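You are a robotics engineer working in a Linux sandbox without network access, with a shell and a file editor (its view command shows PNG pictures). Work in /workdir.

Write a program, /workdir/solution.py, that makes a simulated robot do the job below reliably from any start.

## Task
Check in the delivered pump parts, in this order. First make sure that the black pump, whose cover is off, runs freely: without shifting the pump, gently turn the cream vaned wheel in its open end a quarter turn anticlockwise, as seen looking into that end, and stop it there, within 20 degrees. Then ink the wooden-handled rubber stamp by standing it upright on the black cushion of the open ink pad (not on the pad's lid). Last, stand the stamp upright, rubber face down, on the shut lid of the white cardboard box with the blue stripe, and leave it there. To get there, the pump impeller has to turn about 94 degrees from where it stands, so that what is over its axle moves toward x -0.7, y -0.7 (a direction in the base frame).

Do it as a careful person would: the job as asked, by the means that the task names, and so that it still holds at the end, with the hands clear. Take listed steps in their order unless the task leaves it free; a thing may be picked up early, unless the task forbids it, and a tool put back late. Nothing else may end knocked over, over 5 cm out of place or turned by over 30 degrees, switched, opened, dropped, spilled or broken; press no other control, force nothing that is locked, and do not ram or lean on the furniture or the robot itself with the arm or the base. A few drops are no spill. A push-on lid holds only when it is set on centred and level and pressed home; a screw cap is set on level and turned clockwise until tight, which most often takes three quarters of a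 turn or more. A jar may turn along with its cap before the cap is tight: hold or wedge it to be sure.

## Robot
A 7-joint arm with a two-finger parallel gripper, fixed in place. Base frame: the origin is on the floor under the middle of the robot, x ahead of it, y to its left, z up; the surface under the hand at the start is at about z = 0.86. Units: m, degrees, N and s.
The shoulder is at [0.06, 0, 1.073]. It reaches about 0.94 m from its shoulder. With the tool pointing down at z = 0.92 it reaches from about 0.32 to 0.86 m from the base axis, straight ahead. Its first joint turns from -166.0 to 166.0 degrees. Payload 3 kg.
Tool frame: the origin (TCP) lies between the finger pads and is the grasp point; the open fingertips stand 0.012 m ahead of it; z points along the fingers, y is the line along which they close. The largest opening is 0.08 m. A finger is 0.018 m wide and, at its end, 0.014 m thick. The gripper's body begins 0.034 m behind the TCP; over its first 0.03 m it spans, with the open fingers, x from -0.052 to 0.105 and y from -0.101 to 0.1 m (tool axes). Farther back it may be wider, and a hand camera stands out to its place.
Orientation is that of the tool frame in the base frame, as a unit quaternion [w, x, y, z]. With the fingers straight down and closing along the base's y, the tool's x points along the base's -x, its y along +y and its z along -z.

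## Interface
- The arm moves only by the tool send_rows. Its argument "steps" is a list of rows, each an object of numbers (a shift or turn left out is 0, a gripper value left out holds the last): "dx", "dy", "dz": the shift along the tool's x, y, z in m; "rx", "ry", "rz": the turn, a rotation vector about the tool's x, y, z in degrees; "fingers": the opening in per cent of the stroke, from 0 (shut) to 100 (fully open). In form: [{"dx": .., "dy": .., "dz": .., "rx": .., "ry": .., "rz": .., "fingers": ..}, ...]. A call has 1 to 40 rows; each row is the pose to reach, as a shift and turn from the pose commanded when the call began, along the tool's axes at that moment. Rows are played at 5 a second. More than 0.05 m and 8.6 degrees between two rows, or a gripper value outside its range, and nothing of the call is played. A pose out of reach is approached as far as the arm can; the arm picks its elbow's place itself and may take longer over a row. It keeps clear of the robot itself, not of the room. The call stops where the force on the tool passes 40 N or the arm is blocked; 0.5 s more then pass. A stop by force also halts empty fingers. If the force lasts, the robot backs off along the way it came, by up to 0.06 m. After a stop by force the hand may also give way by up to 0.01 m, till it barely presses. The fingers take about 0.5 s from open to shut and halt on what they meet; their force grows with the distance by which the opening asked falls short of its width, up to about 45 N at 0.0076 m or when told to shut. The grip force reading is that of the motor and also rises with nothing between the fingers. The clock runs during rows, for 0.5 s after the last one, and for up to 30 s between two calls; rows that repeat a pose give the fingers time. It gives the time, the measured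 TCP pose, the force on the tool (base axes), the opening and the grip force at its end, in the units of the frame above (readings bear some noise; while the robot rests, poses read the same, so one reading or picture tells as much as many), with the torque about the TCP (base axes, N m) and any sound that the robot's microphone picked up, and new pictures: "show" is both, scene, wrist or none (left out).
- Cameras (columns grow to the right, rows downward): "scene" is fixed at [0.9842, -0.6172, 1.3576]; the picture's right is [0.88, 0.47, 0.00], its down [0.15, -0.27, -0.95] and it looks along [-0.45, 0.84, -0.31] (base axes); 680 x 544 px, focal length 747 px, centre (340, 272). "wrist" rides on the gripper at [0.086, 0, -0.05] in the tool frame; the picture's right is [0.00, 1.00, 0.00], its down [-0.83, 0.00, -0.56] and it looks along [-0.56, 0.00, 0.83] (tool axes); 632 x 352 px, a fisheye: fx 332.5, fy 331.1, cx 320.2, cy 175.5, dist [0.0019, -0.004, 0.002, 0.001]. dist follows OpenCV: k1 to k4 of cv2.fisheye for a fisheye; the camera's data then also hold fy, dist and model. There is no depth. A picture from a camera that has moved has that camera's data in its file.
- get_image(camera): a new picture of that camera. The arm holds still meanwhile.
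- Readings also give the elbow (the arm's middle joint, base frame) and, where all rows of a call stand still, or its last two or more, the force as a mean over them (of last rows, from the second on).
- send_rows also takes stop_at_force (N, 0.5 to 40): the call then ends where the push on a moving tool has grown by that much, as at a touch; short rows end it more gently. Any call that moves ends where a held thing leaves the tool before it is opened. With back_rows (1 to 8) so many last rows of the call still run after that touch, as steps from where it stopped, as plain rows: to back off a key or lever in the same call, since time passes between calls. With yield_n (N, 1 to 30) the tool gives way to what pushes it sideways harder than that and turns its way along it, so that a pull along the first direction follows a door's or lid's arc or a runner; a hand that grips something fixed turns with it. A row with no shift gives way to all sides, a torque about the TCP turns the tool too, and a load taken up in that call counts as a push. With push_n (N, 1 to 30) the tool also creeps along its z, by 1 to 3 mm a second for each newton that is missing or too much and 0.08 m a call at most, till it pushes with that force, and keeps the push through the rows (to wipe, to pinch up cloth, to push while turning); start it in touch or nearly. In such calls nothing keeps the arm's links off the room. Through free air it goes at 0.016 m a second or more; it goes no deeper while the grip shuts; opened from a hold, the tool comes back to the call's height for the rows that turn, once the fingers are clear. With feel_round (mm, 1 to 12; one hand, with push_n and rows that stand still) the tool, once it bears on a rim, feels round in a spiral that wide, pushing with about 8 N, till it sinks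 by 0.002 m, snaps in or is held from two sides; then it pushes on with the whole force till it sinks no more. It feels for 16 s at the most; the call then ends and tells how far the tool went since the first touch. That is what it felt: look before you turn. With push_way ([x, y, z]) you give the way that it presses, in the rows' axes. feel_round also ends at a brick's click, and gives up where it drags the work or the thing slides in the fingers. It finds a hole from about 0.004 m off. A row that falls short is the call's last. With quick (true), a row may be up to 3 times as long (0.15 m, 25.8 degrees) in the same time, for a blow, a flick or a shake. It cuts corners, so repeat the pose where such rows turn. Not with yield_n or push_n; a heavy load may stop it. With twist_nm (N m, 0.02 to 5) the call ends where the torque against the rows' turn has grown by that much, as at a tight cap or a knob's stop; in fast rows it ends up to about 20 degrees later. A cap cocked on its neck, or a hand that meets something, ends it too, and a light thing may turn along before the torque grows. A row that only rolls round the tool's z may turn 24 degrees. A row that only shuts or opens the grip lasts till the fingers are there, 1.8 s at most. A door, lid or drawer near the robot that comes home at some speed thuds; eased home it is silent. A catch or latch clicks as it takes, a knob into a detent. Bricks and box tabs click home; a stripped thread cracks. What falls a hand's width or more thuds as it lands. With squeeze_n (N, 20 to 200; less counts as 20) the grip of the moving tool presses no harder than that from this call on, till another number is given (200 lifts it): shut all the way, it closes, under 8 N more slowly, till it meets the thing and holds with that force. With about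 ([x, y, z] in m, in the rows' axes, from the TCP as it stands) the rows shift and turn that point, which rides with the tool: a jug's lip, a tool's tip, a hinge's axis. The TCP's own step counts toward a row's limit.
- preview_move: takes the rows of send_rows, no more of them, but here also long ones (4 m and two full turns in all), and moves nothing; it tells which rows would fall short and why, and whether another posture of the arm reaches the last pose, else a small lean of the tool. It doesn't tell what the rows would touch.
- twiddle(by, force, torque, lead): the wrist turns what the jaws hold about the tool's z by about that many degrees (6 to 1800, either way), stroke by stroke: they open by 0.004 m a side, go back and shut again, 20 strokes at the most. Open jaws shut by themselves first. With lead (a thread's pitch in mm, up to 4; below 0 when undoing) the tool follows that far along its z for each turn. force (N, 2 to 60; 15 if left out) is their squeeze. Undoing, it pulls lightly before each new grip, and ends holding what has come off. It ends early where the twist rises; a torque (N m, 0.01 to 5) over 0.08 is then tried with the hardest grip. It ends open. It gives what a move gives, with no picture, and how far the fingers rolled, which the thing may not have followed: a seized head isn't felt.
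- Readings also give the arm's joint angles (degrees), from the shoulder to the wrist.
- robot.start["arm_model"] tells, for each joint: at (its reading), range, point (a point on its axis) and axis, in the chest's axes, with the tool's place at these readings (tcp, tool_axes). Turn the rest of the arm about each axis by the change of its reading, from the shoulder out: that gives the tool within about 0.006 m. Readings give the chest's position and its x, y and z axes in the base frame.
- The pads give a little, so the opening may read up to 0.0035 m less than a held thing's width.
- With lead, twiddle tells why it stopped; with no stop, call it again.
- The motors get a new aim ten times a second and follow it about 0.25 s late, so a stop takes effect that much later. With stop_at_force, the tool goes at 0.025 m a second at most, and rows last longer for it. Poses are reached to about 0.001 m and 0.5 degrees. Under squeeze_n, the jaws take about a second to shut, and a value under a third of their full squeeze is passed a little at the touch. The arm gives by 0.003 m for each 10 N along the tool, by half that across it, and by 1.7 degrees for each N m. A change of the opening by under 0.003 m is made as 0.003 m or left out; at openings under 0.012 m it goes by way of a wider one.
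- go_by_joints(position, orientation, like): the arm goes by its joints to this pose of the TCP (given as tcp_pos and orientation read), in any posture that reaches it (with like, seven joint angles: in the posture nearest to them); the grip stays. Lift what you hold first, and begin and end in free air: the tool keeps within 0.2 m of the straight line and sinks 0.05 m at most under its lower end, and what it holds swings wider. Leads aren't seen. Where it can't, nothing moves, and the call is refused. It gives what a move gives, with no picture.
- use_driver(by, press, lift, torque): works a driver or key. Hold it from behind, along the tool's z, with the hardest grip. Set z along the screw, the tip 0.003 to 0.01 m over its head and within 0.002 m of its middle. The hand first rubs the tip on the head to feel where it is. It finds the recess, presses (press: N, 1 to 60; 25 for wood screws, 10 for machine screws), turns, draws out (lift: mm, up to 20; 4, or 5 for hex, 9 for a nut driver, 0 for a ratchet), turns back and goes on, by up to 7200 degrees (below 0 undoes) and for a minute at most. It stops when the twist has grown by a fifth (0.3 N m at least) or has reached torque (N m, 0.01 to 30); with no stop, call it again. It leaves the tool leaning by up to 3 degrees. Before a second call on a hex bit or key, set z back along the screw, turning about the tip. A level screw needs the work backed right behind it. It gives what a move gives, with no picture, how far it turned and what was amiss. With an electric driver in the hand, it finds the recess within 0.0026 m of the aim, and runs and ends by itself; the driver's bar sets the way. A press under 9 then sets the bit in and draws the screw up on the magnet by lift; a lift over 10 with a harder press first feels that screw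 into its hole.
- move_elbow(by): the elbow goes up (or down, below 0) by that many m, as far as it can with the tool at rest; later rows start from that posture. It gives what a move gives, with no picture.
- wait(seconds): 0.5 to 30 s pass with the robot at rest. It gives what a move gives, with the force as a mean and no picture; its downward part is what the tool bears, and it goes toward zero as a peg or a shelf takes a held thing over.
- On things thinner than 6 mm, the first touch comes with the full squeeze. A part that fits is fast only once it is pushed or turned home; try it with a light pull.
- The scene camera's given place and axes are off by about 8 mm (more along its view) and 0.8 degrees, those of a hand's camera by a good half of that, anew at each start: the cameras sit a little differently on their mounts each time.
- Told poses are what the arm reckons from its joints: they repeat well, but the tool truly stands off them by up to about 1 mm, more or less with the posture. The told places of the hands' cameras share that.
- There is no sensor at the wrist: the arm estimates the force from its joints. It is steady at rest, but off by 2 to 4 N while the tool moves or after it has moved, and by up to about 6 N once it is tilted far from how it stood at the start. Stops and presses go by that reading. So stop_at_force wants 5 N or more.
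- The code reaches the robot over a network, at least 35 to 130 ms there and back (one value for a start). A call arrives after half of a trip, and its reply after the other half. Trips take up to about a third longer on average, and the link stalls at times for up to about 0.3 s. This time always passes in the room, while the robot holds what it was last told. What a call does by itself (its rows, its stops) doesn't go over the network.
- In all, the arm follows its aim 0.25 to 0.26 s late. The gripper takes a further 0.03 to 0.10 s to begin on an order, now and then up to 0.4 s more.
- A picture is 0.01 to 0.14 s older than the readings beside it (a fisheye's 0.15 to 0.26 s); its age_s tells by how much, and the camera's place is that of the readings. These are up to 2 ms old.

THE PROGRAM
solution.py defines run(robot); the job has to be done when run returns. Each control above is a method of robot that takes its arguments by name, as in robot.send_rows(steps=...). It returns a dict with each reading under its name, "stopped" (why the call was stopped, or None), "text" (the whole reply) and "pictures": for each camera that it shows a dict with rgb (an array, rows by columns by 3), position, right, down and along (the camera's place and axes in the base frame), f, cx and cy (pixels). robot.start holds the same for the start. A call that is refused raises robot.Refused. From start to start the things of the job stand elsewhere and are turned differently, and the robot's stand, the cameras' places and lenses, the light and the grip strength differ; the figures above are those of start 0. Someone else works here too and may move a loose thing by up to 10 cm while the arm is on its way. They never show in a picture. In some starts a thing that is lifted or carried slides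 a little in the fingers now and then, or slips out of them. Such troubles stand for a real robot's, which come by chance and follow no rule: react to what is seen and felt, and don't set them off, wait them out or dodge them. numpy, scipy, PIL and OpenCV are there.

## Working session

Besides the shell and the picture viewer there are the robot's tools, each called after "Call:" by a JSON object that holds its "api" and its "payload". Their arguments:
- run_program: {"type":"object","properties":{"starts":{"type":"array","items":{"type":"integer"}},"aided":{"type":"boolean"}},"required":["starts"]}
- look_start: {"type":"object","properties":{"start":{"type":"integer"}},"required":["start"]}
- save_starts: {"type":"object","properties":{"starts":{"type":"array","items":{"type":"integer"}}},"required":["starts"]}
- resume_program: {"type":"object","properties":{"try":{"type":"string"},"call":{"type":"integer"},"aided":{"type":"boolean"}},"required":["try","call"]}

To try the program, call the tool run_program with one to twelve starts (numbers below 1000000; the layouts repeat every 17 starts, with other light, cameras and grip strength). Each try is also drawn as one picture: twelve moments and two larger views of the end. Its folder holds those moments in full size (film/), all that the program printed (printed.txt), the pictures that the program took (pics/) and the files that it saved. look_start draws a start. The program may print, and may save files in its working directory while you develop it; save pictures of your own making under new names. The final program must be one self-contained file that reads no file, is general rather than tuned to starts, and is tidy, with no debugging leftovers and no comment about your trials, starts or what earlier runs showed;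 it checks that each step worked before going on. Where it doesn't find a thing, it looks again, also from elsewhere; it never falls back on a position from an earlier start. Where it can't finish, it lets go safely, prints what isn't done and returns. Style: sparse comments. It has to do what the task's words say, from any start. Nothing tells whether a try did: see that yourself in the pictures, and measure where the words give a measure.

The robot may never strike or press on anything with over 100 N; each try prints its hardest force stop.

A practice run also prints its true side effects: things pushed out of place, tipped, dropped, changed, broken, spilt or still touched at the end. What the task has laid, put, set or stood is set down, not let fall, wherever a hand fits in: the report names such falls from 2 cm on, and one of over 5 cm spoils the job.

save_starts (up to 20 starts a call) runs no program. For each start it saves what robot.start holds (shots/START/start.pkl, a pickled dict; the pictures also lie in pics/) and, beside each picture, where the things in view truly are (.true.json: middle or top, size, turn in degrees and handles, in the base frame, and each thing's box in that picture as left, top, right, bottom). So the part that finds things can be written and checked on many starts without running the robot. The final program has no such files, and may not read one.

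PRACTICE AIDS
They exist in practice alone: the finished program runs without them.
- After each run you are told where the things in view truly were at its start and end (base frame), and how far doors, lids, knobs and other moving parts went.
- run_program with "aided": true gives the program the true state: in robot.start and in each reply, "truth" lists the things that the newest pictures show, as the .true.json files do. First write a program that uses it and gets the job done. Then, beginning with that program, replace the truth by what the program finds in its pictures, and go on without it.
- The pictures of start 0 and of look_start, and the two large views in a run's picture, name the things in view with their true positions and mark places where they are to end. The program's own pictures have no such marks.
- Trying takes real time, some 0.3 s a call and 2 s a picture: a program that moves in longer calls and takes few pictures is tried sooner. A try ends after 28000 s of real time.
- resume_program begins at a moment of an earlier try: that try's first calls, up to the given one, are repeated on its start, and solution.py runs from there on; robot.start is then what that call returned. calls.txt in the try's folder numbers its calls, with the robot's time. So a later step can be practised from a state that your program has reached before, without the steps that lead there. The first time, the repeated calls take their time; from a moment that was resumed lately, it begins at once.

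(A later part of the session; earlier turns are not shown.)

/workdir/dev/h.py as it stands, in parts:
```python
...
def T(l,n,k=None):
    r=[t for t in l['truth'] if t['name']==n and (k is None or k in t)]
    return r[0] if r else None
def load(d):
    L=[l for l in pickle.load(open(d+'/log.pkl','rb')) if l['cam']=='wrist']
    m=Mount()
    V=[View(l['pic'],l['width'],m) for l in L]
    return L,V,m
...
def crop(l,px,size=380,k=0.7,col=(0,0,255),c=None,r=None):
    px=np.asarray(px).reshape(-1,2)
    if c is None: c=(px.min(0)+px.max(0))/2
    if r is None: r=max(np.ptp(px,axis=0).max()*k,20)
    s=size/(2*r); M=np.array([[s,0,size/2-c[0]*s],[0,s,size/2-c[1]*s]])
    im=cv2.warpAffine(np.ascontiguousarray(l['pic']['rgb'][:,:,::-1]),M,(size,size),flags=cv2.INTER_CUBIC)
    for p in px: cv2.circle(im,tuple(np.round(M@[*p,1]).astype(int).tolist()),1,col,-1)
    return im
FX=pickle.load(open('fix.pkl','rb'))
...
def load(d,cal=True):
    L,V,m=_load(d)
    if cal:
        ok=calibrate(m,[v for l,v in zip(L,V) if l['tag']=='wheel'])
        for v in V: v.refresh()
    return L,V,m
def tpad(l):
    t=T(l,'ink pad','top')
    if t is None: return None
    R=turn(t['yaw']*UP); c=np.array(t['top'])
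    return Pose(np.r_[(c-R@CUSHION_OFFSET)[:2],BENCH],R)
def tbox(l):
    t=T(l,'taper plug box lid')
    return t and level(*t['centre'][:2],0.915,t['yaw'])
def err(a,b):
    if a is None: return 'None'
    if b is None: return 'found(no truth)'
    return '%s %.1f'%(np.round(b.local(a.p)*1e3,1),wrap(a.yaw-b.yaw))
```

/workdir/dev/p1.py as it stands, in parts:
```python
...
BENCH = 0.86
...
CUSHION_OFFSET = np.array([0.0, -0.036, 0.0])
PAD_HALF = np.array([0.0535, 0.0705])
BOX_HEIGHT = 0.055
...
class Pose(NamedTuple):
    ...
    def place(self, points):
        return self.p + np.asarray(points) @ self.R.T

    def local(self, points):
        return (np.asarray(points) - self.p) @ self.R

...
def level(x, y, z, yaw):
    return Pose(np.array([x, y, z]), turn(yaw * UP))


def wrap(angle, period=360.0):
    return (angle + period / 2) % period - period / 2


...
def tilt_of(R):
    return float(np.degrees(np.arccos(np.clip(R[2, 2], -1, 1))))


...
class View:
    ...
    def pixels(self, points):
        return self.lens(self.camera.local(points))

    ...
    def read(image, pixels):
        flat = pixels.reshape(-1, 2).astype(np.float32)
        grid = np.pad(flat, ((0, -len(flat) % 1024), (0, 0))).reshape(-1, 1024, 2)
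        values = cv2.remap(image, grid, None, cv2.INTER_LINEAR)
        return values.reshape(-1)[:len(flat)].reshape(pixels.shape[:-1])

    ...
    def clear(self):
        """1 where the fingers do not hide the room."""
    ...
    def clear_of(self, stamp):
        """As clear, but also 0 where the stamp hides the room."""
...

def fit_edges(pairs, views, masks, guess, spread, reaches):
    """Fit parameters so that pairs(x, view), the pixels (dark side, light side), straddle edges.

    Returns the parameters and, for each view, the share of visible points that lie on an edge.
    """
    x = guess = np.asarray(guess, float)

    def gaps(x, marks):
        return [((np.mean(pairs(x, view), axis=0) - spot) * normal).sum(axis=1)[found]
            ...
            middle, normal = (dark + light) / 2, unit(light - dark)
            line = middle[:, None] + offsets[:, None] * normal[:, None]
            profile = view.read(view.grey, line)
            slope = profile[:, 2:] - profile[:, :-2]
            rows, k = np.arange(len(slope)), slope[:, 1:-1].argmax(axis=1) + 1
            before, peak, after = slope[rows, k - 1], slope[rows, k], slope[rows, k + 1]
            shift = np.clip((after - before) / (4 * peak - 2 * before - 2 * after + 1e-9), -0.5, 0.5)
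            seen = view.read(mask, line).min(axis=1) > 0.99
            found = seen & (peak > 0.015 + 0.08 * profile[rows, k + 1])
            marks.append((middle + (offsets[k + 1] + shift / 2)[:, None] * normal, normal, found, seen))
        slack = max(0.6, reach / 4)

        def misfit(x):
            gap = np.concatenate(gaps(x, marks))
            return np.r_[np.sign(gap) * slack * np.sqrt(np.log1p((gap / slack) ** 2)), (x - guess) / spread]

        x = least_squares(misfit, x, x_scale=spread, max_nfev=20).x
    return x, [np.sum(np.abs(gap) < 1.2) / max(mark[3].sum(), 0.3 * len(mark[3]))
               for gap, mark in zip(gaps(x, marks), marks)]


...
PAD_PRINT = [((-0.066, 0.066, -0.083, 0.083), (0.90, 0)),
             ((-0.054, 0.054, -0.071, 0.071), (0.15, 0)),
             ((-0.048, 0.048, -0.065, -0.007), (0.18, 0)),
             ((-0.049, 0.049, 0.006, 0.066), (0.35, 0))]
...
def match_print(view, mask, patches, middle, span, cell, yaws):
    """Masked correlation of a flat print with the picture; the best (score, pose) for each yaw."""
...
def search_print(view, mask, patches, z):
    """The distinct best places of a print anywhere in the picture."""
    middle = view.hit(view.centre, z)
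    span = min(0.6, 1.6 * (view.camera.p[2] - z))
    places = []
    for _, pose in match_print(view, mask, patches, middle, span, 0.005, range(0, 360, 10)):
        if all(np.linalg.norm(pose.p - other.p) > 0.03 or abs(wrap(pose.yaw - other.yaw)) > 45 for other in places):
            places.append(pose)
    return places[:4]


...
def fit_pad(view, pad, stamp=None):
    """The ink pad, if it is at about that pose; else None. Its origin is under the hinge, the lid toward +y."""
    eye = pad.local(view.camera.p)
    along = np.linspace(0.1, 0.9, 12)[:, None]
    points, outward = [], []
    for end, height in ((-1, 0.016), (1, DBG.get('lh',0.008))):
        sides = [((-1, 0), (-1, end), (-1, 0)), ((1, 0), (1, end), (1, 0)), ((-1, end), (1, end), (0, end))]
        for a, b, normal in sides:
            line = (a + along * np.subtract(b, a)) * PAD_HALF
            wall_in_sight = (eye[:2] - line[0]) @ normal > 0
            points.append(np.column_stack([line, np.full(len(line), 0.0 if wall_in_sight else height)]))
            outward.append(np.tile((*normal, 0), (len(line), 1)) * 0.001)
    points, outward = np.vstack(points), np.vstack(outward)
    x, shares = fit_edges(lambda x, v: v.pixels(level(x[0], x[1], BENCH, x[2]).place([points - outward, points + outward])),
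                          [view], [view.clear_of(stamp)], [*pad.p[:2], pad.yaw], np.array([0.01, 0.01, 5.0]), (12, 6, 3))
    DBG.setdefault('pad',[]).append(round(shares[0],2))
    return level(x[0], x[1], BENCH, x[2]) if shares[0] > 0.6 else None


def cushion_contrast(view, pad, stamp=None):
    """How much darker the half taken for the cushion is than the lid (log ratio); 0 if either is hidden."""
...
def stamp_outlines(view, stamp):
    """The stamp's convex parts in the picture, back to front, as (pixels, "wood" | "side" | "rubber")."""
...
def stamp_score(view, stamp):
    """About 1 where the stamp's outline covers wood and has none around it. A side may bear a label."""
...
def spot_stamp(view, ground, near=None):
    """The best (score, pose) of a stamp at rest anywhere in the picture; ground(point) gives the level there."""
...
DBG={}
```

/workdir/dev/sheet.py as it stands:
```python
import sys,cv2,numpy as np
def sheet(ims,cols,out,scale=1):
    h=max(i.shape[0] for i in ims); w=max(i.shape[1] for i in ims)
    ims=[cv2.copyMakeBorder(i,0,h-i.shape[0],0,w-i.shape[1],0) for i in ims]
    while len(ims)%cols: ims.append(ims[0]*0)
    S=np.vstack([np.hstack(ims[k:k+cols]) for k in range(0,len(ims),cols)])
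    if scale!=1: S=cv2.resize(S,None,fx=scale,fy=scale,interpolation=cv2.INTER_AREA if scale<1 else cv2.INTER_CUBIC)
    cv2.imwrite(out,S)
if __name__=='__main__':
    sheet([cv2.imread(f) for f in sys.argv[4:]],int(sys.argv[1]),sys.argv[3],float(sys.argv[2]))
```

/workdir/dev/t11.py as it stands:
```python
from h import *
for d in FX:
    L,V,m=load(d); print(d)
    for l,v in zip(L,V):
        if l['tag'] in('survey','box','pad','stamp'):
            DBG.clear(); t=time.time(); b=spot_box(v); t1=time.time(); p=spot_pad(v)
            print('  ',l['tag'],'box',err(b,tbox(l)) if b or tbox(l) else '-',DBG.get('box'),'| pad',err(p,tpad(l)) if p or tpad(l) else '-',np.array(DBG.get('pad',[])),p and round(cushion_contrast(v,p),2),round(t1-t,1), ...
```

```bash
cd /workdir/dev; sed -i "s/level(\*t\['centre'\]\[:2\],0.915,t\['yaw'\])/level(*t['centre'][:2],0.915,bearing(t['axis']))/" h.py; python t11.py
```

```text
../runs/003_start14
   survey box None [0.48, 0.45, 0.41, 0.43] | pad [ 0.2 -0.1  0. ] 0.4 [1.] 0.7 6.2 4.2
   survey box None [0.44, 0.48, 0.41, 0.42] | pad [ 1.7 -2.1  0. ] 0.6 [1.] 0.46 5.8 6.5
   stamp box [ 0.  -3.7  0. ] -0.2 [0.9] | pad [-1.1 -0.6  0. ] 0.6 [1.] 0.32 1.2 1.2
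   stamp box [-1.3 -2.   0. ] -0.2 [0.87] | pad [  6.  -12.2   0. ] 90.4 [0.29 0.67 0.6 ] 0.25 1.0 1.8
   stamp box [-2.5 -4.9  0. ] 1.8 [0.91] | pad None [0.74 0.47 0.37 0.47] None 0.7 1.2
   stamp box [-0.7 -2.9  0. ] -0.2 [0.9] | pad [-1.5 -0.5  0. ] 0.6 [0.96] 0.11 0.7 0.7
   stamp box [-0.  -3.5  0. ] -0.2 [0.89] | pad None [0.35 0.64 0.51 0.51] None 0.7 0.7
../runs/004_start0
   survey box None [0.51, 0.55, 0.46, 0.45] | pad [2.1 2.4 0. ] 0.1 [1.] 0.54 2.7 4.9
   survey box None [0.43, 0.47, 0.46, 0.44] | pad [0.9 3.  0. ] -0.2 [0.68 1.  ] 0.21 2.6 3.9
   box box [ 0.5 -5.2  0. ] -0.2 [0.88] | pad None [0.4  0.45 0.38 0.4 ] None 0.8 0.9
   pad box None [0.47, 0.38, 0.38, 0.38] | pad [0.9 0.9 0. ] -0.2 [0.88] 0.83 1.4 1.3
   stamp box [ 0.9 -4.5  0. ] -0.2 [0.91] | pad None [1.   0.67 0.39 0.39] None 1.3 1.3
   stamp box [ 3.4 -3.1  0. ] -2.2 [0.62] | pad None [0.16 0.23 0.37 0.18] None 1.2 1.9
   stamp box None [0.34, 0.34, 0.34, 0.33] | pad None [0.56 0.3  0.12 0.5 ] None 1.8 0.7
../runs/004_start2
   survey box [-0.2 -7.3  0. ] -0.2 [0.8] | pad [-1.1  1.5  0. ] -0.3 [1.] 0.87 1.4 4.5
   survey box None [0.48, 0.47, 0.47, 0.41] | pad [-0.3  1.   0. ] 0.1 [1.] 0.58 2.2 5.1
   box box [-1.3 -3.   0. ] -0.2 [0.87] | pad None [0.41 0.39 0.39 0.4 ] None 1.5 1.5
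   pad box None [0.48, 0.38, 0.37, 0.37] | pad None [0.56 0.36 0.23 0.28] None 2.3 0.9
   stamp box [-0.4 -3.9  0. ] -0.2 [0.86] | pad None [0.42 0.42 0.12 0.43] None 0.7 0.9
   stamp box None [0.39, 0.37, 0.34, 0.34] | pad None [0.31 0.31 0.18 0.23] None 1.8 1.6
   stamp box None [0.44, 0.32, 0.34, 0.31] | pad None [0.37 0.38 0.31 0.43] None 1.9 1.1
../runs/004_start3
   survey box [ 0.1 -5.4  0. ] -0.2 [0.86] | pad [-0.2  0.7  0. ] 0.8 [0.99] 0.85 1.5 2.8
   survey box [-1.3 -5.5  0. ] -0.2 [0.84] | pad [395.4  50.    0. ] -141.1 [0.7] 0.18 1.5 3.4
   box box [-0.2 -3.7  0. ] -0.2 [0.89] | pad None [0.4  0.43 0.38 0.42] None 0.8 1.1
   pad box None [0.52, 0.41, 0.46, 0.34] | pad None [0.58 0.36 0.42 0.26] None 1.6 1.2
   stamp box [ 0.1 -3.7  0. ] -0.2 [0.89] | pad [ 1.3 -0.7  0. ] 0.2 [0.98] 0.37 0.8 1.0
   stamp box [-2.1 -4.3  0. ] -0.2 [0.88] | pad None [0.21 0.22 0.37 0.31] None 0.8 1.8
   stamp box None [0.51, 0.4, 0.43, 0.44] | pad None [0.2  0.21 0.02 0.81] None 2.2 0.9
../runs/004_start4
   survey box [ 2.4 -8.9  0. ] -0.2 [0.84] | pad [-1.1 -0.9  0. ] 0.1 [0.82] 0.78 2.0 3.9
   survey box [ 1.9 -7.3  0. ] -0.2 [0.84] | pad [-0.6 -0.9  0. ] -0.2 [0.98] 0.83 1.8 4.0
   box box [ 1.  -5.8  0. ] -0.2 [0.88] | pad None [0.37 0.38 0.31 0.35] None 0.8 1.1
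   pad box None [0.41, 0.41, 0.4, 0.4] | pad [-0.8 -0.7  0. ] -0.0 [0.86] 0.77 1.8 1.3
   stamp box [ 2.2 -5.9  0. ] -0.2 [0.89] | pad None [0.28 0.32 0.27 0.3 ] None 0.9 1.2
   stamp box [ 3.7 -5.7  0. ] -0.2 [0.86] | pad None [0.25 0.32 0.24 0.38] None 0.7 0.9
   stamp box None [0.37, 0.41, 0.4, 0.32] | pad None [0.19 0.24 0.16 0.25] None 1.3 0.7
../runs/004_start5
   survey box [ 3.6 -9.1  0. ] -0.2 [0.78] | pad [ 1.2 -3.4  0. ] -0.3 [0.99] 0.64 1.6 2.7
   survey box None [0.43, 0.45, 0.46, 0.42] | pad [  2.2 -10.3   0. ] -0.2 [0.82] 0.46 1.8 3.9
   box box [ 0.7 -4.5  0. ] -0.2 [0.88] | pad None [0.44 0.37 0.41 0.36] None 1.6 1.9
   pad box [ 4.9 -8.8  0. ] -2.2 [0.69] | pad [1.2 2.9 0. ] -0.3 [0.75] 0.6 0.8 0.9
   stamp box None [0.41, 0.4, 0.37, 0.38] | pad [ 1.2 -0.9  0. ] -0.1 [0.96] 0.95 1.5 0.9
   stamp box None [0.5, 0.4, 0.41, 0.49] | pad None [0.31 0.55 0.51 0.55] None 1.3 0.8
   stamp box None [0.39, 0.4, 0.36, 0.4] | pad [-136.1 -180.5    0. ] 138.4 [0.35 0.22 0.05 0.68] 0.61 1.2 0.7
../runs/004_start6
   survey box [ 4.1 -8.8  0. ] -0.2 [0.82] | pad [0.6 2.8 0. ] -0.1 [1.] 0.68 1.6 3.5
   survey box [ 3.9 -6.6  0. ] -0.2 [0.83] | pad [-290.7 -153.6    0. ] 77.2 [0.76] 0.22 1.7 4.3
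   box box [-0.5 -3.9  0. ] -0.2 [0.86] | pad None [0.44 0.37 0.4  0.4 ] None 1.3 1.3
   pad box None [0.42, 0.41, 0.35, 0.33] | pad [-0.4  0.4  0. ] -0.3 [0.83] 0.84 1.7 0.9
   stamp box [ 3.6 -4.1  0. ] -0.2 [0.86] | pad [-1.4  0.3  0. ] 0.1 [0.83] 0.68 0.9 0.8
   stamp box [ 0.4 -3.3  0. ] -0.2 [0.9] | pad [-1.5  0.3  0. ] 0.3 [0.73] 0.72 0.7 0.8
   stamp box None [0.41, 0.39, 0.34, 0.31] | pad [-0.9  1.7  0. ] 0.5 [0.62] 0.61 1.3 0.6
```

```bash
cd /workdir/dev; cat >> h.py <<'E'
def padpts(p,z=0.0):
    a=np.linspace(-1,1,20)
    P=np.vstack([np.c_[a,a*0+1],np.c_[a,a*0-1],np.c_[a*0+1,a],np.c_[a*0-1,a]])*PAD_HALF
    return p.place(np.c_[P,np.full(len(P),z)])
E
cat > t12.py <<'E'
from h import *
ims=[]
for d in FX:
    L,V,m=load(d)
    for l,v in zip(L,V):
        if l['tag'] in('pad',) or (l['tag']=='survey' and d[-1] in '0356'):
            p=tpad(l)
            if p is None: continue
            ims.append(crop(l,v.pixels(padpts(p))))
sheet(ims,4,'../v/a.png')
ims=[]
for d in FX:
    L,V,m=load(d)
    for l,v in zip(L,V):
        if l['tag']=='survey' and d[-1] in '0256': ims.append(l['pic']['rgb'][:,:,::-1])
sheet(ims,2,'../v/b.png')
E
python t12.py
```

```text
(no output)
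```

View /workdir/v/a.png

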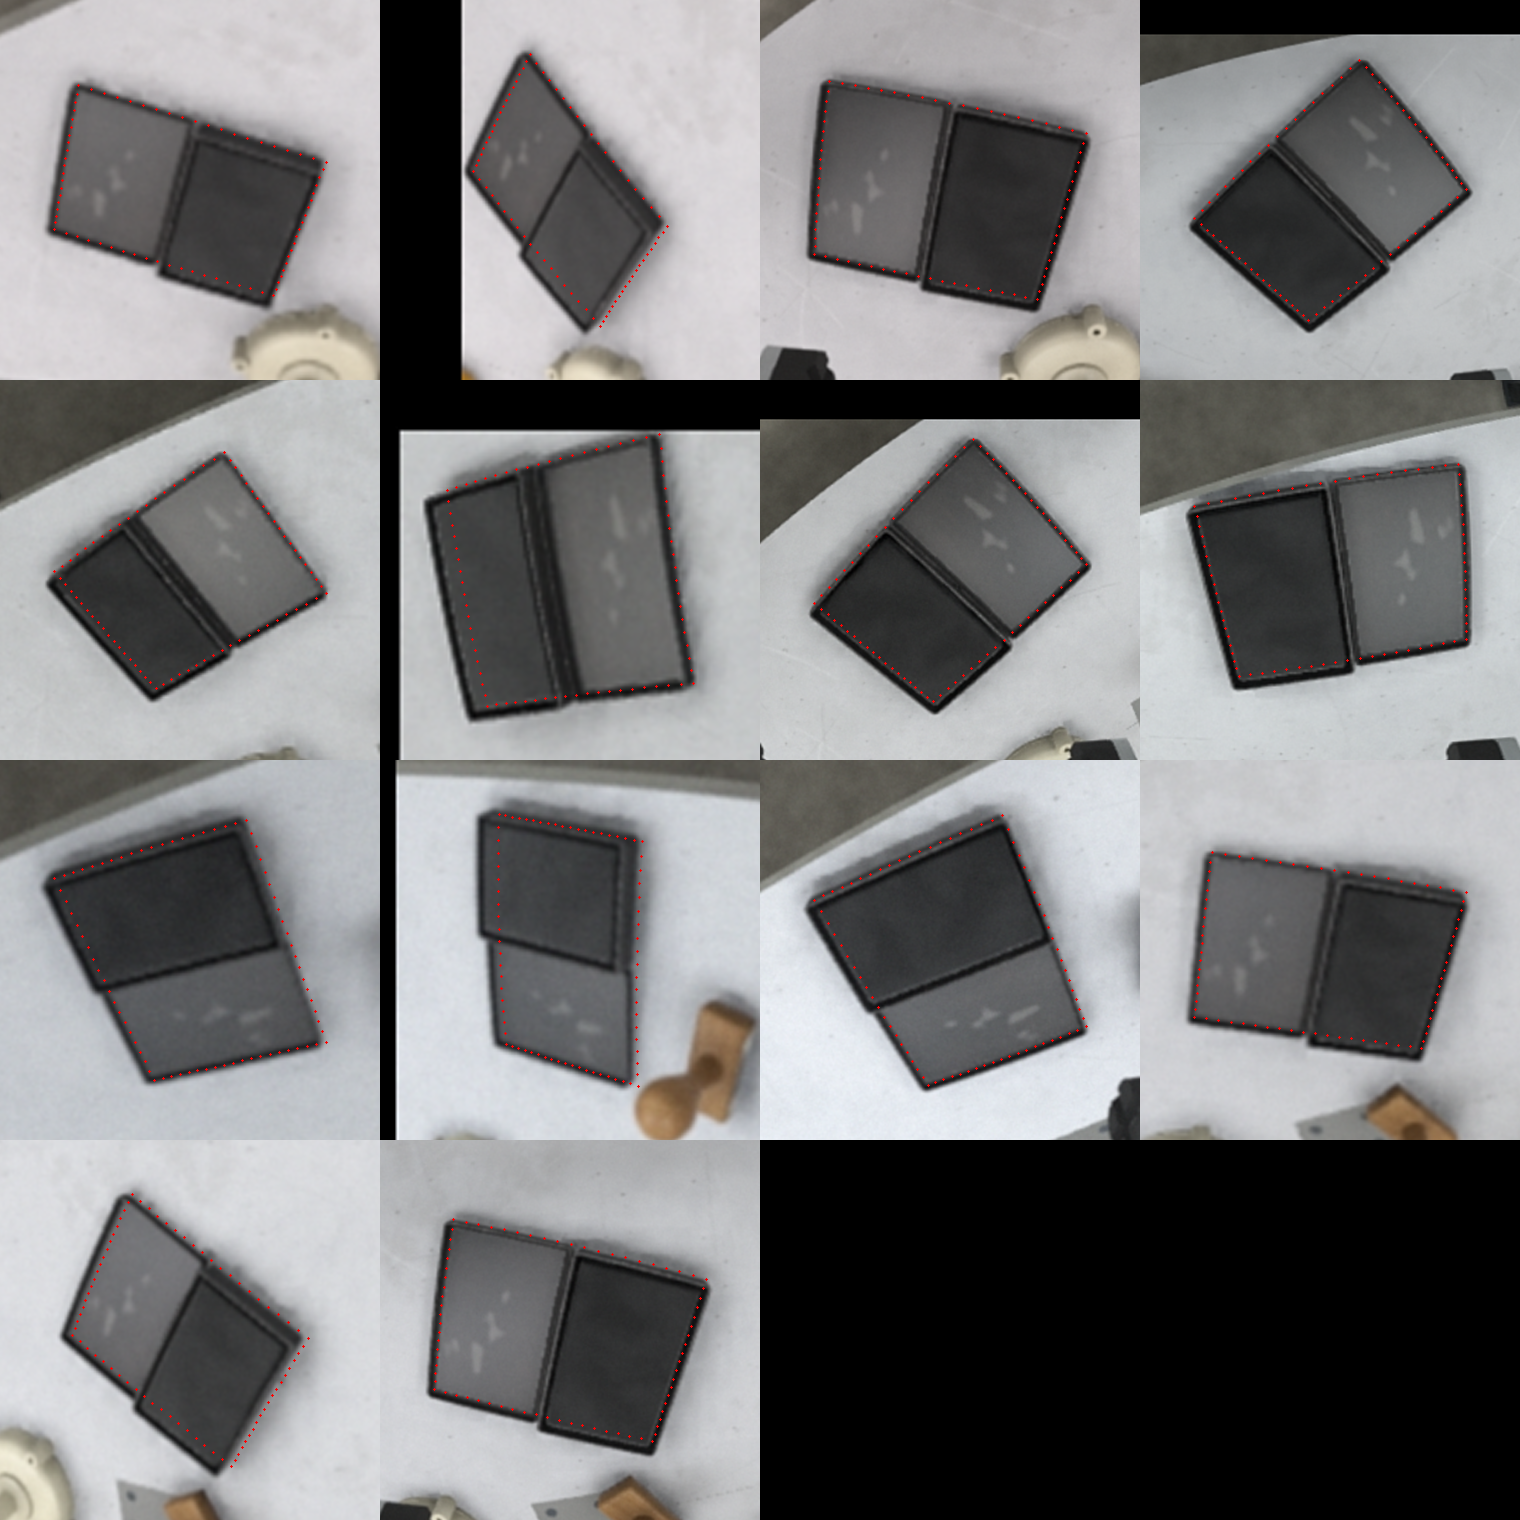

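View /workdir/v/b.png

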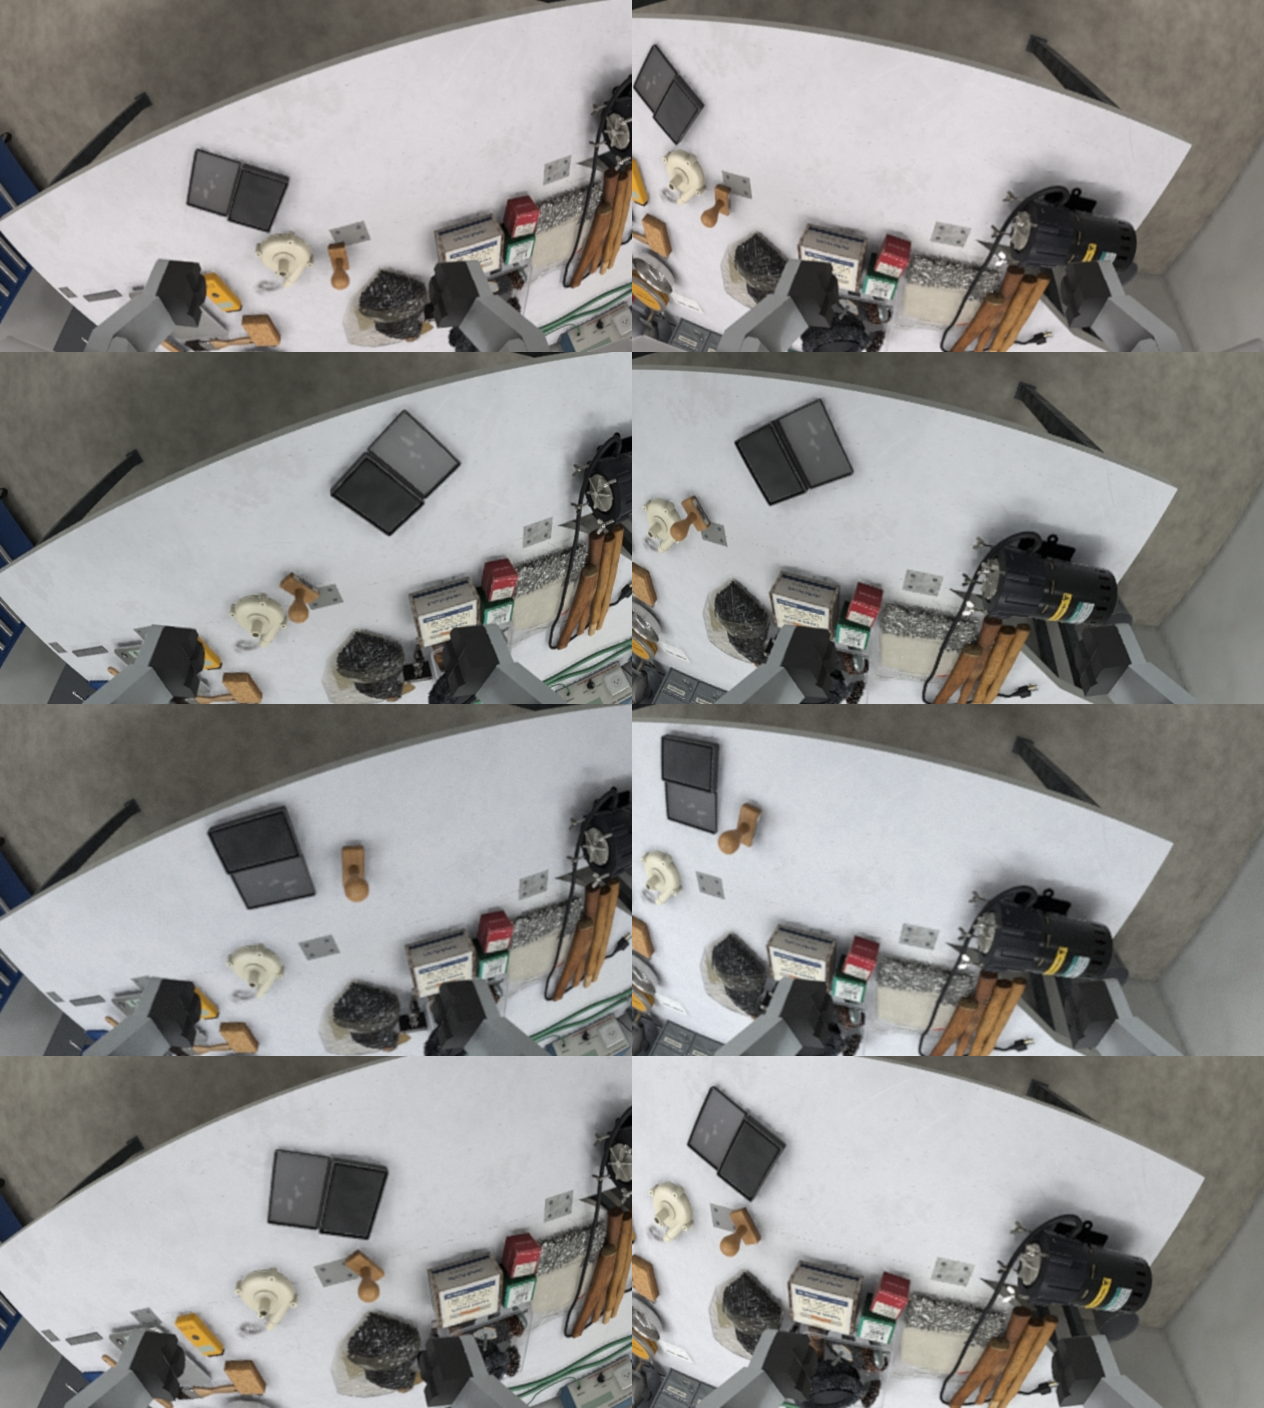

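```bash
cd /workdir/dev; cat > t13.py <<'E'
from h import *
def fitp(views,pad):
    along = np.linspace(0.1, 0.9, 12)[:, None]
    def pairs(x,view):
        eye = pad.local(view.camera.p)
        points, outward = [], []
        for end, height,hx,hy in ((-1, x[3],x[5],x[6]), (1, x[4],x[7],x[6])):
            sides = [((-1, 0), (-1, end), (-1, 0)), ((1, 0), (1, end), (1, 0)), ((-1, end), (1, end), (0, end))]
            for a, b, normal in sides:
                line = (a + along * np.subtract(b, a))
                wall_in_sight = (eye[:2] - line[0]*PAD_HALF) @ normal > 0
                points.append(np.column_stack([line*[hx,hy], np.full(len(line), 0.0 if wall_in_sight else height)]))
                outward.append(np.tile((*normal, 0), (len(line), 1)) * 0.001)
        points, outward = np.vstack(points), np.vstack(outward)
        return view.pixels(level(x[0], x[1], BENCH, x[2]).place([points - outward, points + outward]))
    return fit_edges(pairs,views,[v.clear*(v.wood<0.3) for v in views],[*pad.p[:2],pad.yaw,0.016,0.006,0.055,0.072,0.055],np.array([.01,.01,3]+[0.003]*5),(6,3,2))
for d in FX:
    L,V,m=load(d)
    Vs=[(l,v) for l,v in zip(L,V) if l['tag'] in('pad','survey') and tpad(l)]
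    p=tpad(Vs[0][0]); x,s=fitp([v for l,v in Vs],p)
    print(d,err(level(x[0],x[1],BENCH,x[2]),p),x[3:]*1e3,np.round(s,2))
E
python t13.py
```

```text
../runs/003_start14 [-0.6 -1.4  0. ] 0.6 [12.02  4.31 54.9  72.09 55.18] [1. 1.]
../runs/004_start0 [0.3 2.1 0. ] 0.2 [14.5   5.86 53.93 71.63 54.75] [1.   1.   0.99]
../runs/004_start2 [-0.   0.4  0. ] -0.1 [14.78  7.2  54.11 71.77 54.57] [1.   1.   0.94]
../runs/004_start3 [ 0.6 -0.1  0. ] 0.8 [14.55  5.98 53.8  71.68 54.97] [0.99 0.91 0.83]
../runs/004_start4 [-0.1 -0.2  0. ] 0.4 [18.37  7.19 51.18 71.07 54.34] [1.   1.   0.89]
../runs/004_start5 [ 0.7 -3.5  0. ] -0.1 [17.81 10.61 53.   69.88 53.52] [1.   1.   0.89]
../runs/004_start6 [-0.9  1.4  0. ] 0.1 [15.31  6.75 53.67 71.76 54.61] [0.88 0.68 1.  ]
```

```bash
cd /workdir/dev; python - <<'E'
s=open('p1.py').read()
s=s.replace("PAD_HALF = np.array([0.0535, 0.0705])","PAD_HALF = np.array([0.0543, 0.0717])")
s=s.replace("((-1, 0.016), (1, DBG.get('lh',0.008)))","((-1, 0.015), (1, 0.0065))")
s=s.replace("np.abs(gap) < 1.2","np.abs(gap) < 1.5")
s=s.replace("for _, pose in match_print(view, mask, patches, middle, span, 0.005, range(0, 360, 10)):","for sc, pose in match_print(view, mask, patches, middle, span, 0.005, range(0, 360, 10)):")
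s=s.replace("            places.append(pose)\n","            places.append(pose); DBG.setdefault('sc',[]).append(sc)\n")
open('p1.py','w').write(s)
E
cat > t11.py <<'E'
from h import *
for d in FX:
    L,V,m=load(d); print(d)
    for l,v in zip(L,V):
        if l['tag'] in('survey','pad','stamp'):
            DBG.clear(); t1=time.time(); mask = v.clear_of(None) * (v.wood < 0.3)
            P=search_print(v, mask, PAD_PRINT, BENCH + 0.007); tp=tpad(l); o=[]
            for p,sc in zip(P,DBG['sc']):
                f=fit_pad(v,level(*p.p[:2],BENCH,p.yaw))
                good=tp is not None and np.linalg.norm((p.p-tp.p)[:2])<0.02 and abs(wrap(p.yaw-tp.yaw))<15
                o.append('%s%.2f/%.2f%s'%('*' if good else '',sc,DBG['pad'][-1],'/%.2f'%cushion_contrast(v,f) if f else ''))
            if tp or any(x.count('/')==2 for x in o): print('  ',l['tag'],'  '.join(o))
E
python t11.py
```

```text
../runs/003_start14
   survey *0.90/1.00/0.70  0.84/0.61/0.00  0.83/0.55  0.81/0.80/0.00
   survey *0.86/1.00/0.46  0.74/0.67/-0.45  0.69/0.38  0.69/0.51
   stamp *0.86/1.00/0.32  0.79/0.50  0.76/0.51  0.69/0.43
   stamp *0.83/0.37  0.77/0.67/0.00  0.77/0.58  0.76/0.91/-0.29
   stamp *0.82/0.62/0.06  0.79/0.51  0.78/0.45  0.71/0.49
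   stamp *0.87/1.00/0.11  0.83/0.63/-0.12  0.77/0.55  0.72/0.57
   stamp *0.86/0.38  0.85/0.64/-0.01  0.77/0.49  0.73/0.53
../runs/004_start0
   survey *0.86/1.00/0.54  0.71/0.67/-0.53  0.71/0.40  0.69/0.38
   survey 0.80/0.74/-0.04  *0.80/1.00/0.21  0.78/0.73/-0.25  0.77/0.75/0.00
   pad *0.83/1.00/0.82  0.72/0.56  0.71/0.29  0.66/0.19
   stamp *0.88/1.00/0.00  0.81/0.76/0.00  0.74/0.40  0.72/0.37
   stamp 0.71/0.33  0.71/0.29  0.69/0.35  0.68/0.32
   stamp 0.77/0.25  0.75/0.35  0.72/0.19  0.69/0.48
../runs/004_start2
   survey *0.84/1.00/0.86  0.68/0.39  0.68/0.44  0.67/0.44
   survey *0.85/1.00/0.58  0.76/0.65/0.19  0.74/0.66/-0.04  0.72/0.72/-0.57
   pad *0.84/0.85/0.81  0.72/0.36  0.71/0.28  0.67/0.19
   stamp 0.84/0.38  0.80/0.38  0.65/0.12  0.62/0.25
   stamp 0.69/0.31  0.67/0.29  0.63/0.29  0.63/0.22
   stamp 0.76/0.28  0.75/0.36  0.74/0.33  0.72/0.33
../runs/004_start3
   survey *0.81/0.99/0.85  0.67/0.35  0.67/0.44  0.66/0.38
   survey 0.81/0.72/0.17  0.78/0.76/0.00  0.78/0.69/-0.45  *0.77/0.90/0.47
   pad *0.85/0.85/0.76  0.71/0.50  0.67/0.44  0.66/0.29
   stamp *0.87/1.00/0.37  0.82/0.57  0.82/0.85/-0.36  0.78/0.46
   stamp 0.74/0.38  0.71/0.32  0.70/0.42  0.68/0.31
   stamp 0.72/0.22  0.72/0.18  0.69/0.02  0.68/0.83/0.00
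../runs/004_start4
   survey *0.86/0.85/0.78  0.70/0.69/-0.80  0.68/0.46  0.67/0.44
   survey *0.82/0.98/0.83  0.81/0.80/0.17  0.80/0.51  0.79/0.69/0.00
   pad *0.84/0.99/0.77  0.68/0.38  0.64/0.32  0.59/0.35
   stamp 0.69/0.28  0.68/0.37  0.65/0.31  0.64/0.31
   stamp 0.65/0.30  0.63/0.36  0.62/0.31  0.61/0.38
   stamp 0.63/0.30  0.62/0.22  0.60/0.02  0.58/0.38
../runs/004_start5
   survey *0.90/1.00/0.64  0.76/0.49  0.69/0.40  0.66/0.36
   survey *0.80/0.82/0.46  0.75/0.62/0.22  0.74/0.61/-0.03  0.71/0.57
   pad *0.91/1.00/0.63  0.78/0.64/-0.65  0.65/0.63/-0.00  0.64/0.56
   stamp *0.74/1.00/0.94  0.69/0.50  0.69/0.74/-0.04  0.67/0.35
   stamp 0.73/0.39  0.70/0.58  0.68/0.40  0.67/0.42
   stamp 0.73/0.16  0.71/0.31  0.68/0.05  0.68/0.68/0.60
../runs/004_start6
   survey *0.84/1.00/0.68  0.71/0.44  0.70/0.67/-0.67  0.69/0.57
   survey 0.80/0.78/0.22  *0.78/1.00/0.64  0.76/0.64/0.00  0.75/0.65/-0.51
   pad *0.79/1.00/0.84  0.73/0.56  0.72/0.89/0.01  0.71/0.89/-0.00
   stamp *0.91/1.00/0.68  0.79/0.85/-0.69  0.77/0.71/0.13  0.76/0.37
   stamp *0.86/0.75/0.72  0.75/0.38  0.72/0.69/-0.74  0.70/0.43
   stamp *0.84/0.75/0.60  0.71/0.29  0.71/0.49  0.70/0.76/-0.71
```

```bash
cd /workdir/dev; python - <<'E'
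s=open('p1.py').read()
s=s.replace("def fit_edges(pairs, views, masks, guess, spread, reaches):","def fit_edges(pairs, views, masks, guess, spread, reaches, least=0.015):")
s=s.replace("(peak > 0.015 + 0.08","(peak > least + 0.08")
s=s.replace("np.array([0.01, 0.01, 5.0]), (12, 6, 3))","np.array([0.01, 0.01, 5.0]), (12, 6, 3), 0.07)")
open('p1.py','w').write(s)
E
python t11.py | grep -v runs | cut -c1-90
cat >> h.py <<'E'
def tstamp(l):
    t=T(l,'rubber stamp')
    return t and level(*t['centre'][:2],t['foot_top_z'][0],t['yaw'])
def stamp_pts(v,s):
    out=[]
    for o,_ in stamp_outlines(v,s):
        h=cv2.convexHull(o.astype(np.float32))[:,0]
        for a,b in zip(h,np.roll(h,1,0)): out+=list(np.linspace(a,b,max(2,int(np.linalg.norm(a-b)/3))))
    return np.array(out)
E
cat > t14.py <<'E'
from h import *
ims=[]
for d in list(FX)[1:]:
    L,V,m=load(d); print(d)
    for l,v in zip(L,V):
        if l['tag'] in('survey','stamp','pre'):
            DBG.clear(); t1=time.time(); sc,s=spot_stamp(v,lambda p:BENCH); ts=tstamp(l)
            print('  ',l['tag'],round(sc,2),s and round(tilt_of(s.R)),s and ts and '%s %.1f'%(ts.local(s.p)*1e3,wrap(s.yaw-ts.yaw,180)),'true',ts and round(stamp_score(v,ts),2),DBG['stamp'],round(time.time()-t1,1))
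            if ts and l['tag']=='stamp' and len(ims)<16: ims.append(crop(l,stamp_pts(v,ts)))
sheet(ims,4,'../v/a.png')
E
python t14.py
```

```text
   survey *0.90/0.96/0.70  0.84/0.38  0.83/0.38  0.81/0.42
   survey *0.86/1.00/0.46  0.74/0.67/-0.45  0.69/0.38  0.69/0.39
   stamp *0.86/0.78/0.31  0.79/0.35  0.76/0.32  0.69/0.33
   stamp *0.83/0.34  0.77/0.64/0.00  0.77/0.57  0.76/0.88/-0.29
   stamp *0.82/0.51  0.79/0.42  0.78/0.24  0.71/0.25
   stamp *0.87/0.46  0.83/0.43  0.77/0.15  0.72/0.15
   stamp *0.86/0.02  0.85/0.39  0.77/0.24  0.73/0.16
   survey *0.86/1.00/0.54  0.71/0.67/-0.53  0.71/0.33  0.69/0.38
   survey 0.80/0.63/-0.04  *0.80/0.93/0.21  0.78/0.62/-0.25  0.77/0.67/0.00
   pad *0.83/0.69/0.82  0.72/0.09  0.71/0.05  0.66/0.03
   stamp *0.88/0.81/0.00  0.81/0.58  0.74/0.10  0.72/0.14
   stamp 0.71/0.33  0.71/0.16  0.69/0.13  0.68/0.25
   stamp 0.77/0.03  0.75/0.18  0.72/0.10  0.69/0.03
   survey *0.84/1.00/0.86  0.68/0.39  0.68/0.43  0.67/0.22
   survey *0.85/1.00/0.58  0.76/0.58  0.74/0.53  0.72/0.72/-0.57
   pad *0.84/0.75/0.81  0.72/0.00  0.71/0.00  0.67/0.00
   stamp 0.84/0.23  0.80/0.23  0.65/0.08  0.62/0.08
   stamp 0.69/0.09  0.67/0.07  0.63/0.14  0.63/0.11
   stamp 0.76/0.10  0.75/0.11  0.74/0.09  0.72/0.10
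   survey *0.81/0.94/0.85  0.67/0.32  0.67/0.22  0.66/0.40
   survey 0.81/0.65/0.17  0.78/0.65/0.00  0.78/0.64/-0.46  *0.77/0.90/0.47
   pad *0.85/0.69/0.76  0.71/0.35  0.67/0.06  0.66/0.28
   stamp *0.87/0.75/0.37  0.82/0.39  0.82/0.63/-0.36  0.78/0.38
   stamp 0.74/0.09  0.71/0.14  0.70/0.08  0.68/0.06
   stamp 0.72/0.02  0.72/0.11  0.69/0.02  0.68/0.02
   survey *0.86/0.81/0.78  0.70/0.67/-0.80  0.68/0.46  0.67/0.18
   survey *0.82/0.96/0.83  0.81/0.64/0.19  0.80/0.51  0.79/0.53
   pad *0.84/0.68/0.77  0.68/0.67/-0.77  0.64/0.32  0.59/0.35
   stamp 0.69/0.26  0.68/0.18  0.65/0.17  0.64/0.20
   stamp 0.65/0.16  0.63/0.10  0.62/0.10  0.61/0.12
   stamp 0.63/0.00  0.62/0.09  0.60/0.00  0.58/0.10
   survey *0.90/0.69/0.64  0.76/0.46  0.69/0.18  0.66/0.17
   survey *0.80/0.75/0.44  0.75/0.50  0.74/0.51  0.71/0.51
   pad *0.91/0.78/0.63  0.78/0.44  0.65/0.05  0.64/0.12
   stamp *0.74/0.68/0.94  0.69/0.25  0.69/0.48  0.67/0.33
   stamp 0.73/0.05  0.70/0.00  0.68/0.18  0.67/0.00
   stamp 0.73/0.03  0.71/0.23  0.68/0.03  0.68/0.59
   survey *0.84/0.86/0.68  0.71/0.31  0.70/0.51  0.69/0.22
   survey 0.80/0.57  *0.78/0.88/0.64  0.76/0.55  0.75/0.56
   pad *0.79/0.68/0.84  0.73/0.42  0.72/0.89/0.01  0.71/0.89/-0.00
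   stamp *0.91/1.00/0.68  0.79/0.85/-0.69  0.77/0.15  0.76/0.13
   stamp *0.86/0.62/0.72  0.75/0.04  0.72/0.62/-0.74  0.70/0.41
   stamp *0.84/0.69/0.60  0.71/0.24  0.71/0.00  0.70/0.67/-0.71
../runs/004_start0
   survey 0.83 90 [-76.56 267.95  16.  ] 75.3 true 0.74 [(np.float64(0.77), 0), (np.float64(0.76), 109), (np.float64(0.83), 90), (np.float64(0.6), 109), (np.float64(0.53), 90)] 0.5
   survey 0.76 90 [-107.02  255.2    16.  ] 77.7 true 0.7 [(np.float64(0.74), 0), (np.float64(0.76), 90), (np.float64(0.7), 109), (np.float64(0.68), 109), (np.float64(0.45), 90)] 0.4
   stamp 0.86 0 [ 1.47 -0.03  0.  ] -3.9 true 0.85 [(np.float64(0.86), 0), (np.float64(0.67), 109), (np.float64(0.64), 90), (np.float64(0.62), 90), (np.float64(0.55), 109)] 0.4
   stamp 0.85 0 [-0.23  1.14  0.  ] 0.1 true 0.84 [(np.float64(0.85), 0), (np.float64(0.57), 90), (np.float64(0.57), 109)] 0.4
   stamp 0.85 0 [-0.53  1.89  0.  ] 3.5 true 0.84 [(np.float64(0.85), 0), (np.float64(0.65), 90), (np.float64(0.65), 109)] 1.0
   pre 0.85 0 [-0.24 -0.09  0.  ] 1.3 true 0.85 [(np.float64(0.85), 0), (np.float64(0.71), 109), (np.float64(0.76), 90)] 0.6
../runs/004_start2
   survey 0.76 0 [ 1.77 -3.06  0.  ] -15.5 true 0.73 [(np.float64(0.76), 0), (np.float64(0.63), 109), (np.float64(0.59), 90)] 0.3
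   survey 0.71 0 [-0.39 -1.2   0.  ] 3.9 true 0.7 [(np.float64(0.71), 0), (np.float64(0.59), 109), (np.float64(0.48), 90)] 0.3
   stamp 0.86 0 [ 0.11 -0.89  0.  ] -3.9 true 0.85 [(np.float64(0.86), 0), (np.float64(0.6), 90), (np.float64(0.55), 109)] 0.4
   stamp 0.79 0 [-0.44 -0.84  0.  ] -1.2 true 0.78 [(np.float64(0.79), 0), (np.float64(0.75), 90), (np.float64(0.65), 109), (np.float64(0.55), 90), (np.float64(0.49), 109)] 0.7
   stamp 0.79 0 [-0.6  -1.25  0.  ] -0.4 true 0.78 [(np.float64(0.79), 0), (np.float64(0.64), 90), (np.float64(0.62), 109)] 0.5
   pre 0.82 0 [-0.98  0.9   0.  ] 0.1 true 0.81 [(np.float64(0.82), 0), (np.float64(0.71), 109), (np.float64(0.62), 90)] 0.7
../runs/004_start3
   survey 0.82 0 [-3.07 -2.34  0.  ] 6.9 true 0.8 [(np.float64(0.82), 0), (np.float64(0.75), 109), (np.float64(0.73), 90), (np.float64(0.63), 109), (np.float64(0.64), 90)] 0.6
   survey 0.81 0 [-1.39 -0.29  0.  ] -2.3 true 0.81 [(np.float64(0.81), 0), (np.float64(0.78), 109), (np.float64(0.65), 90), (np.float64(0.55), 90), (np.float64(0.58), 109)] 0.5
   stamp 0.87 0 [-0.04 -1.13  0.  ] 5.2 true 0.85 [(np.float64(0.87), 0), (np.float64(0.71), 90), (np.float64(0.64), 109), (np.float64(0.61), 90), (np.float64(0.55), 109)] 0.5
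   stamp 0.78 0 [ 0.05 -1.19  0.  ] 0.2 true 0.77 [(np.float64(0.78), 0), (np.float64(0.53), 90), (np.float64(0.52), 109)] 0.6
   stamp 0.76 0 [-0.1  -1.83  0.  ] 0.0 true 0.75 [(np.float64(0.76), 0), (np.float64(0.61), 90), (np.float64(0.55), 109)] 0.6
   pre 0.79 90 [ -0.66 100.08  16.  ] 0.2 true 0.77 [(np.float64(0.77), 0), (np.float64(0.69), 109), (np.float64(0.79), 90)] 0.8
../runs/004_start4
   survey 0.76 90 [348.68 -29.25  16.  ] -35.5 true 0.73 [(np.float64(0.76), 0), (np.float64(0.76), 90), (np.float64(0.58), 109), (np.float64(0.63), 109), (np.float64(0.56), 90)] 0.7
   survey 0.78 0 [ 0.15 -4.24  0.  ] 13.4 true 0.73 [(np.float64(0.78), 0), (np.float64(0.69), 109), (np.float64(0.52), 90)] 0.4
   stamp 0.86 0 [ 0.04 -2.06  0.  ] 5.0 true 0.83 [(np.float64(0.86), 0), (np.float64(0.65), 90), (np.float64(0.58), 90), (np.float64(0.52), 109), (np.float64(0.55), 109)] 0.7
   stamp 0.82 0 [ 0.04 -1.7   0.  ] 1.0 true 0.81 [(np.float64(0.82), 0), (np.float64(0.77), 90), (np.float64(0.6), 90), (np.float64(0.56), 109), (np.float64(0.57), 109)] 1.0
   stamp 0.83 90 [-468.59  347.4    16.  ] 22.5 true 0.82 [(np.float64(0.83), 90), (np.float64(0.83), 0), (np.float64(0.73), 109), (np.float64(0.66), 109), (np.float64(0.68), 90)] 0.8
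   pre 0.86 0 [0.18 0.05 0.  ] 1.1 true 0.86 [(np.float64(0.86), 0), (np.float64(0.7), 109), (np.float64(0.62), 90)] 1.9
../runs/004_start5
   survey 0.8 0 [4.9  1.76 0.  ] 5.0 true 0.78 [(np.float64(0.8), 0), (np.float64(0.75), 109), (np.float64(0.62), 90)] 0.3
   survey 0.75 0 [3.57 1.33 0.  ] -10.0 true 0.71 [(np.float64(0.75), 0), (np.float64(0.68), 109), (np.float64(0.59), 90)] 0.3
   stamp 0.86 0 [0.98 0.8  0.  ] -0.5 true 0.85 [(np.float64(0.86), 0), (np.float64(0.68), 109), (np.float64(0.63), 90), (np.float64(0.58), 90), (np.float64(0.36), 109)] 0.5
   stamp 0.87 0 [0.04 0.79 0.  ] -4.5 true 0.86 [(np.float64(0.87), 0), (np.float64(0.58), 90), (np.float64(0.59), 109)] 0.5
   stamp 0.86 0 [0.02 1.   0.  ] 7.6 true 0.86 [(np.float64(0.86), 0), (np.float64(0.64), 90), (np.float64(0.61), 109)] 0.5
   pre 0.89 0 [ 0.56 -1.06  0.  ] 0.4 true 0.87 [(np.float64(0.89), 0), (np.float64(0.71), 109), (np.float64(0.56), 90)] 0.6
../runs/004_start6
   survey 0.82 0 [-6.56  0.91  0.  ] -7.8 true 0.74 [(np.float64(0.82), 0), (np.float64(0.76), 90), (np.float64(0.69), 109), (np.float64(0.58), 109), (np.float64(0.63), 90)] 0.5
   survey 0.79 0 [-3.68  1.19  0.  ] -13.6 true 0.74 [(np.float64(0.79), 0), (np.float64(0.62), 109), (np.float64(0.56), 90)] 0.3
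   stamp 0.85 0 [-1.03 -0.37  0.  ] -4.3 true 0.84 [(np.float64(0.85), 0), (np.float64(0.69), 90), (np.float64(0.6), 90), (np.float64(0.56), 109), (np.float64(0.54), 109)] 0.7
   stamp 0.78 0 [0.03 0.54 0.  ] 6.3 true 0.77 [(np.float64(0.78), 0), (np.float64(0.56), 90), (np.float64(0.51), 109)] 0.5
   stamp 0.79 0 [0.08 1.06 0.  ] 7.9 true 0.78 [(np.float64(0.79), 0), (np.float64(0.61), 109), (np.float64(0.61), 90)] 0.5
   pre 0.83 0 [ 0.41 -1.18  0.  ] 0.4 true 0.82 [(np.float64(0.83), 0), (np.float64(0.73), 109), (np.float64(0.55), 90)] 1.0
```

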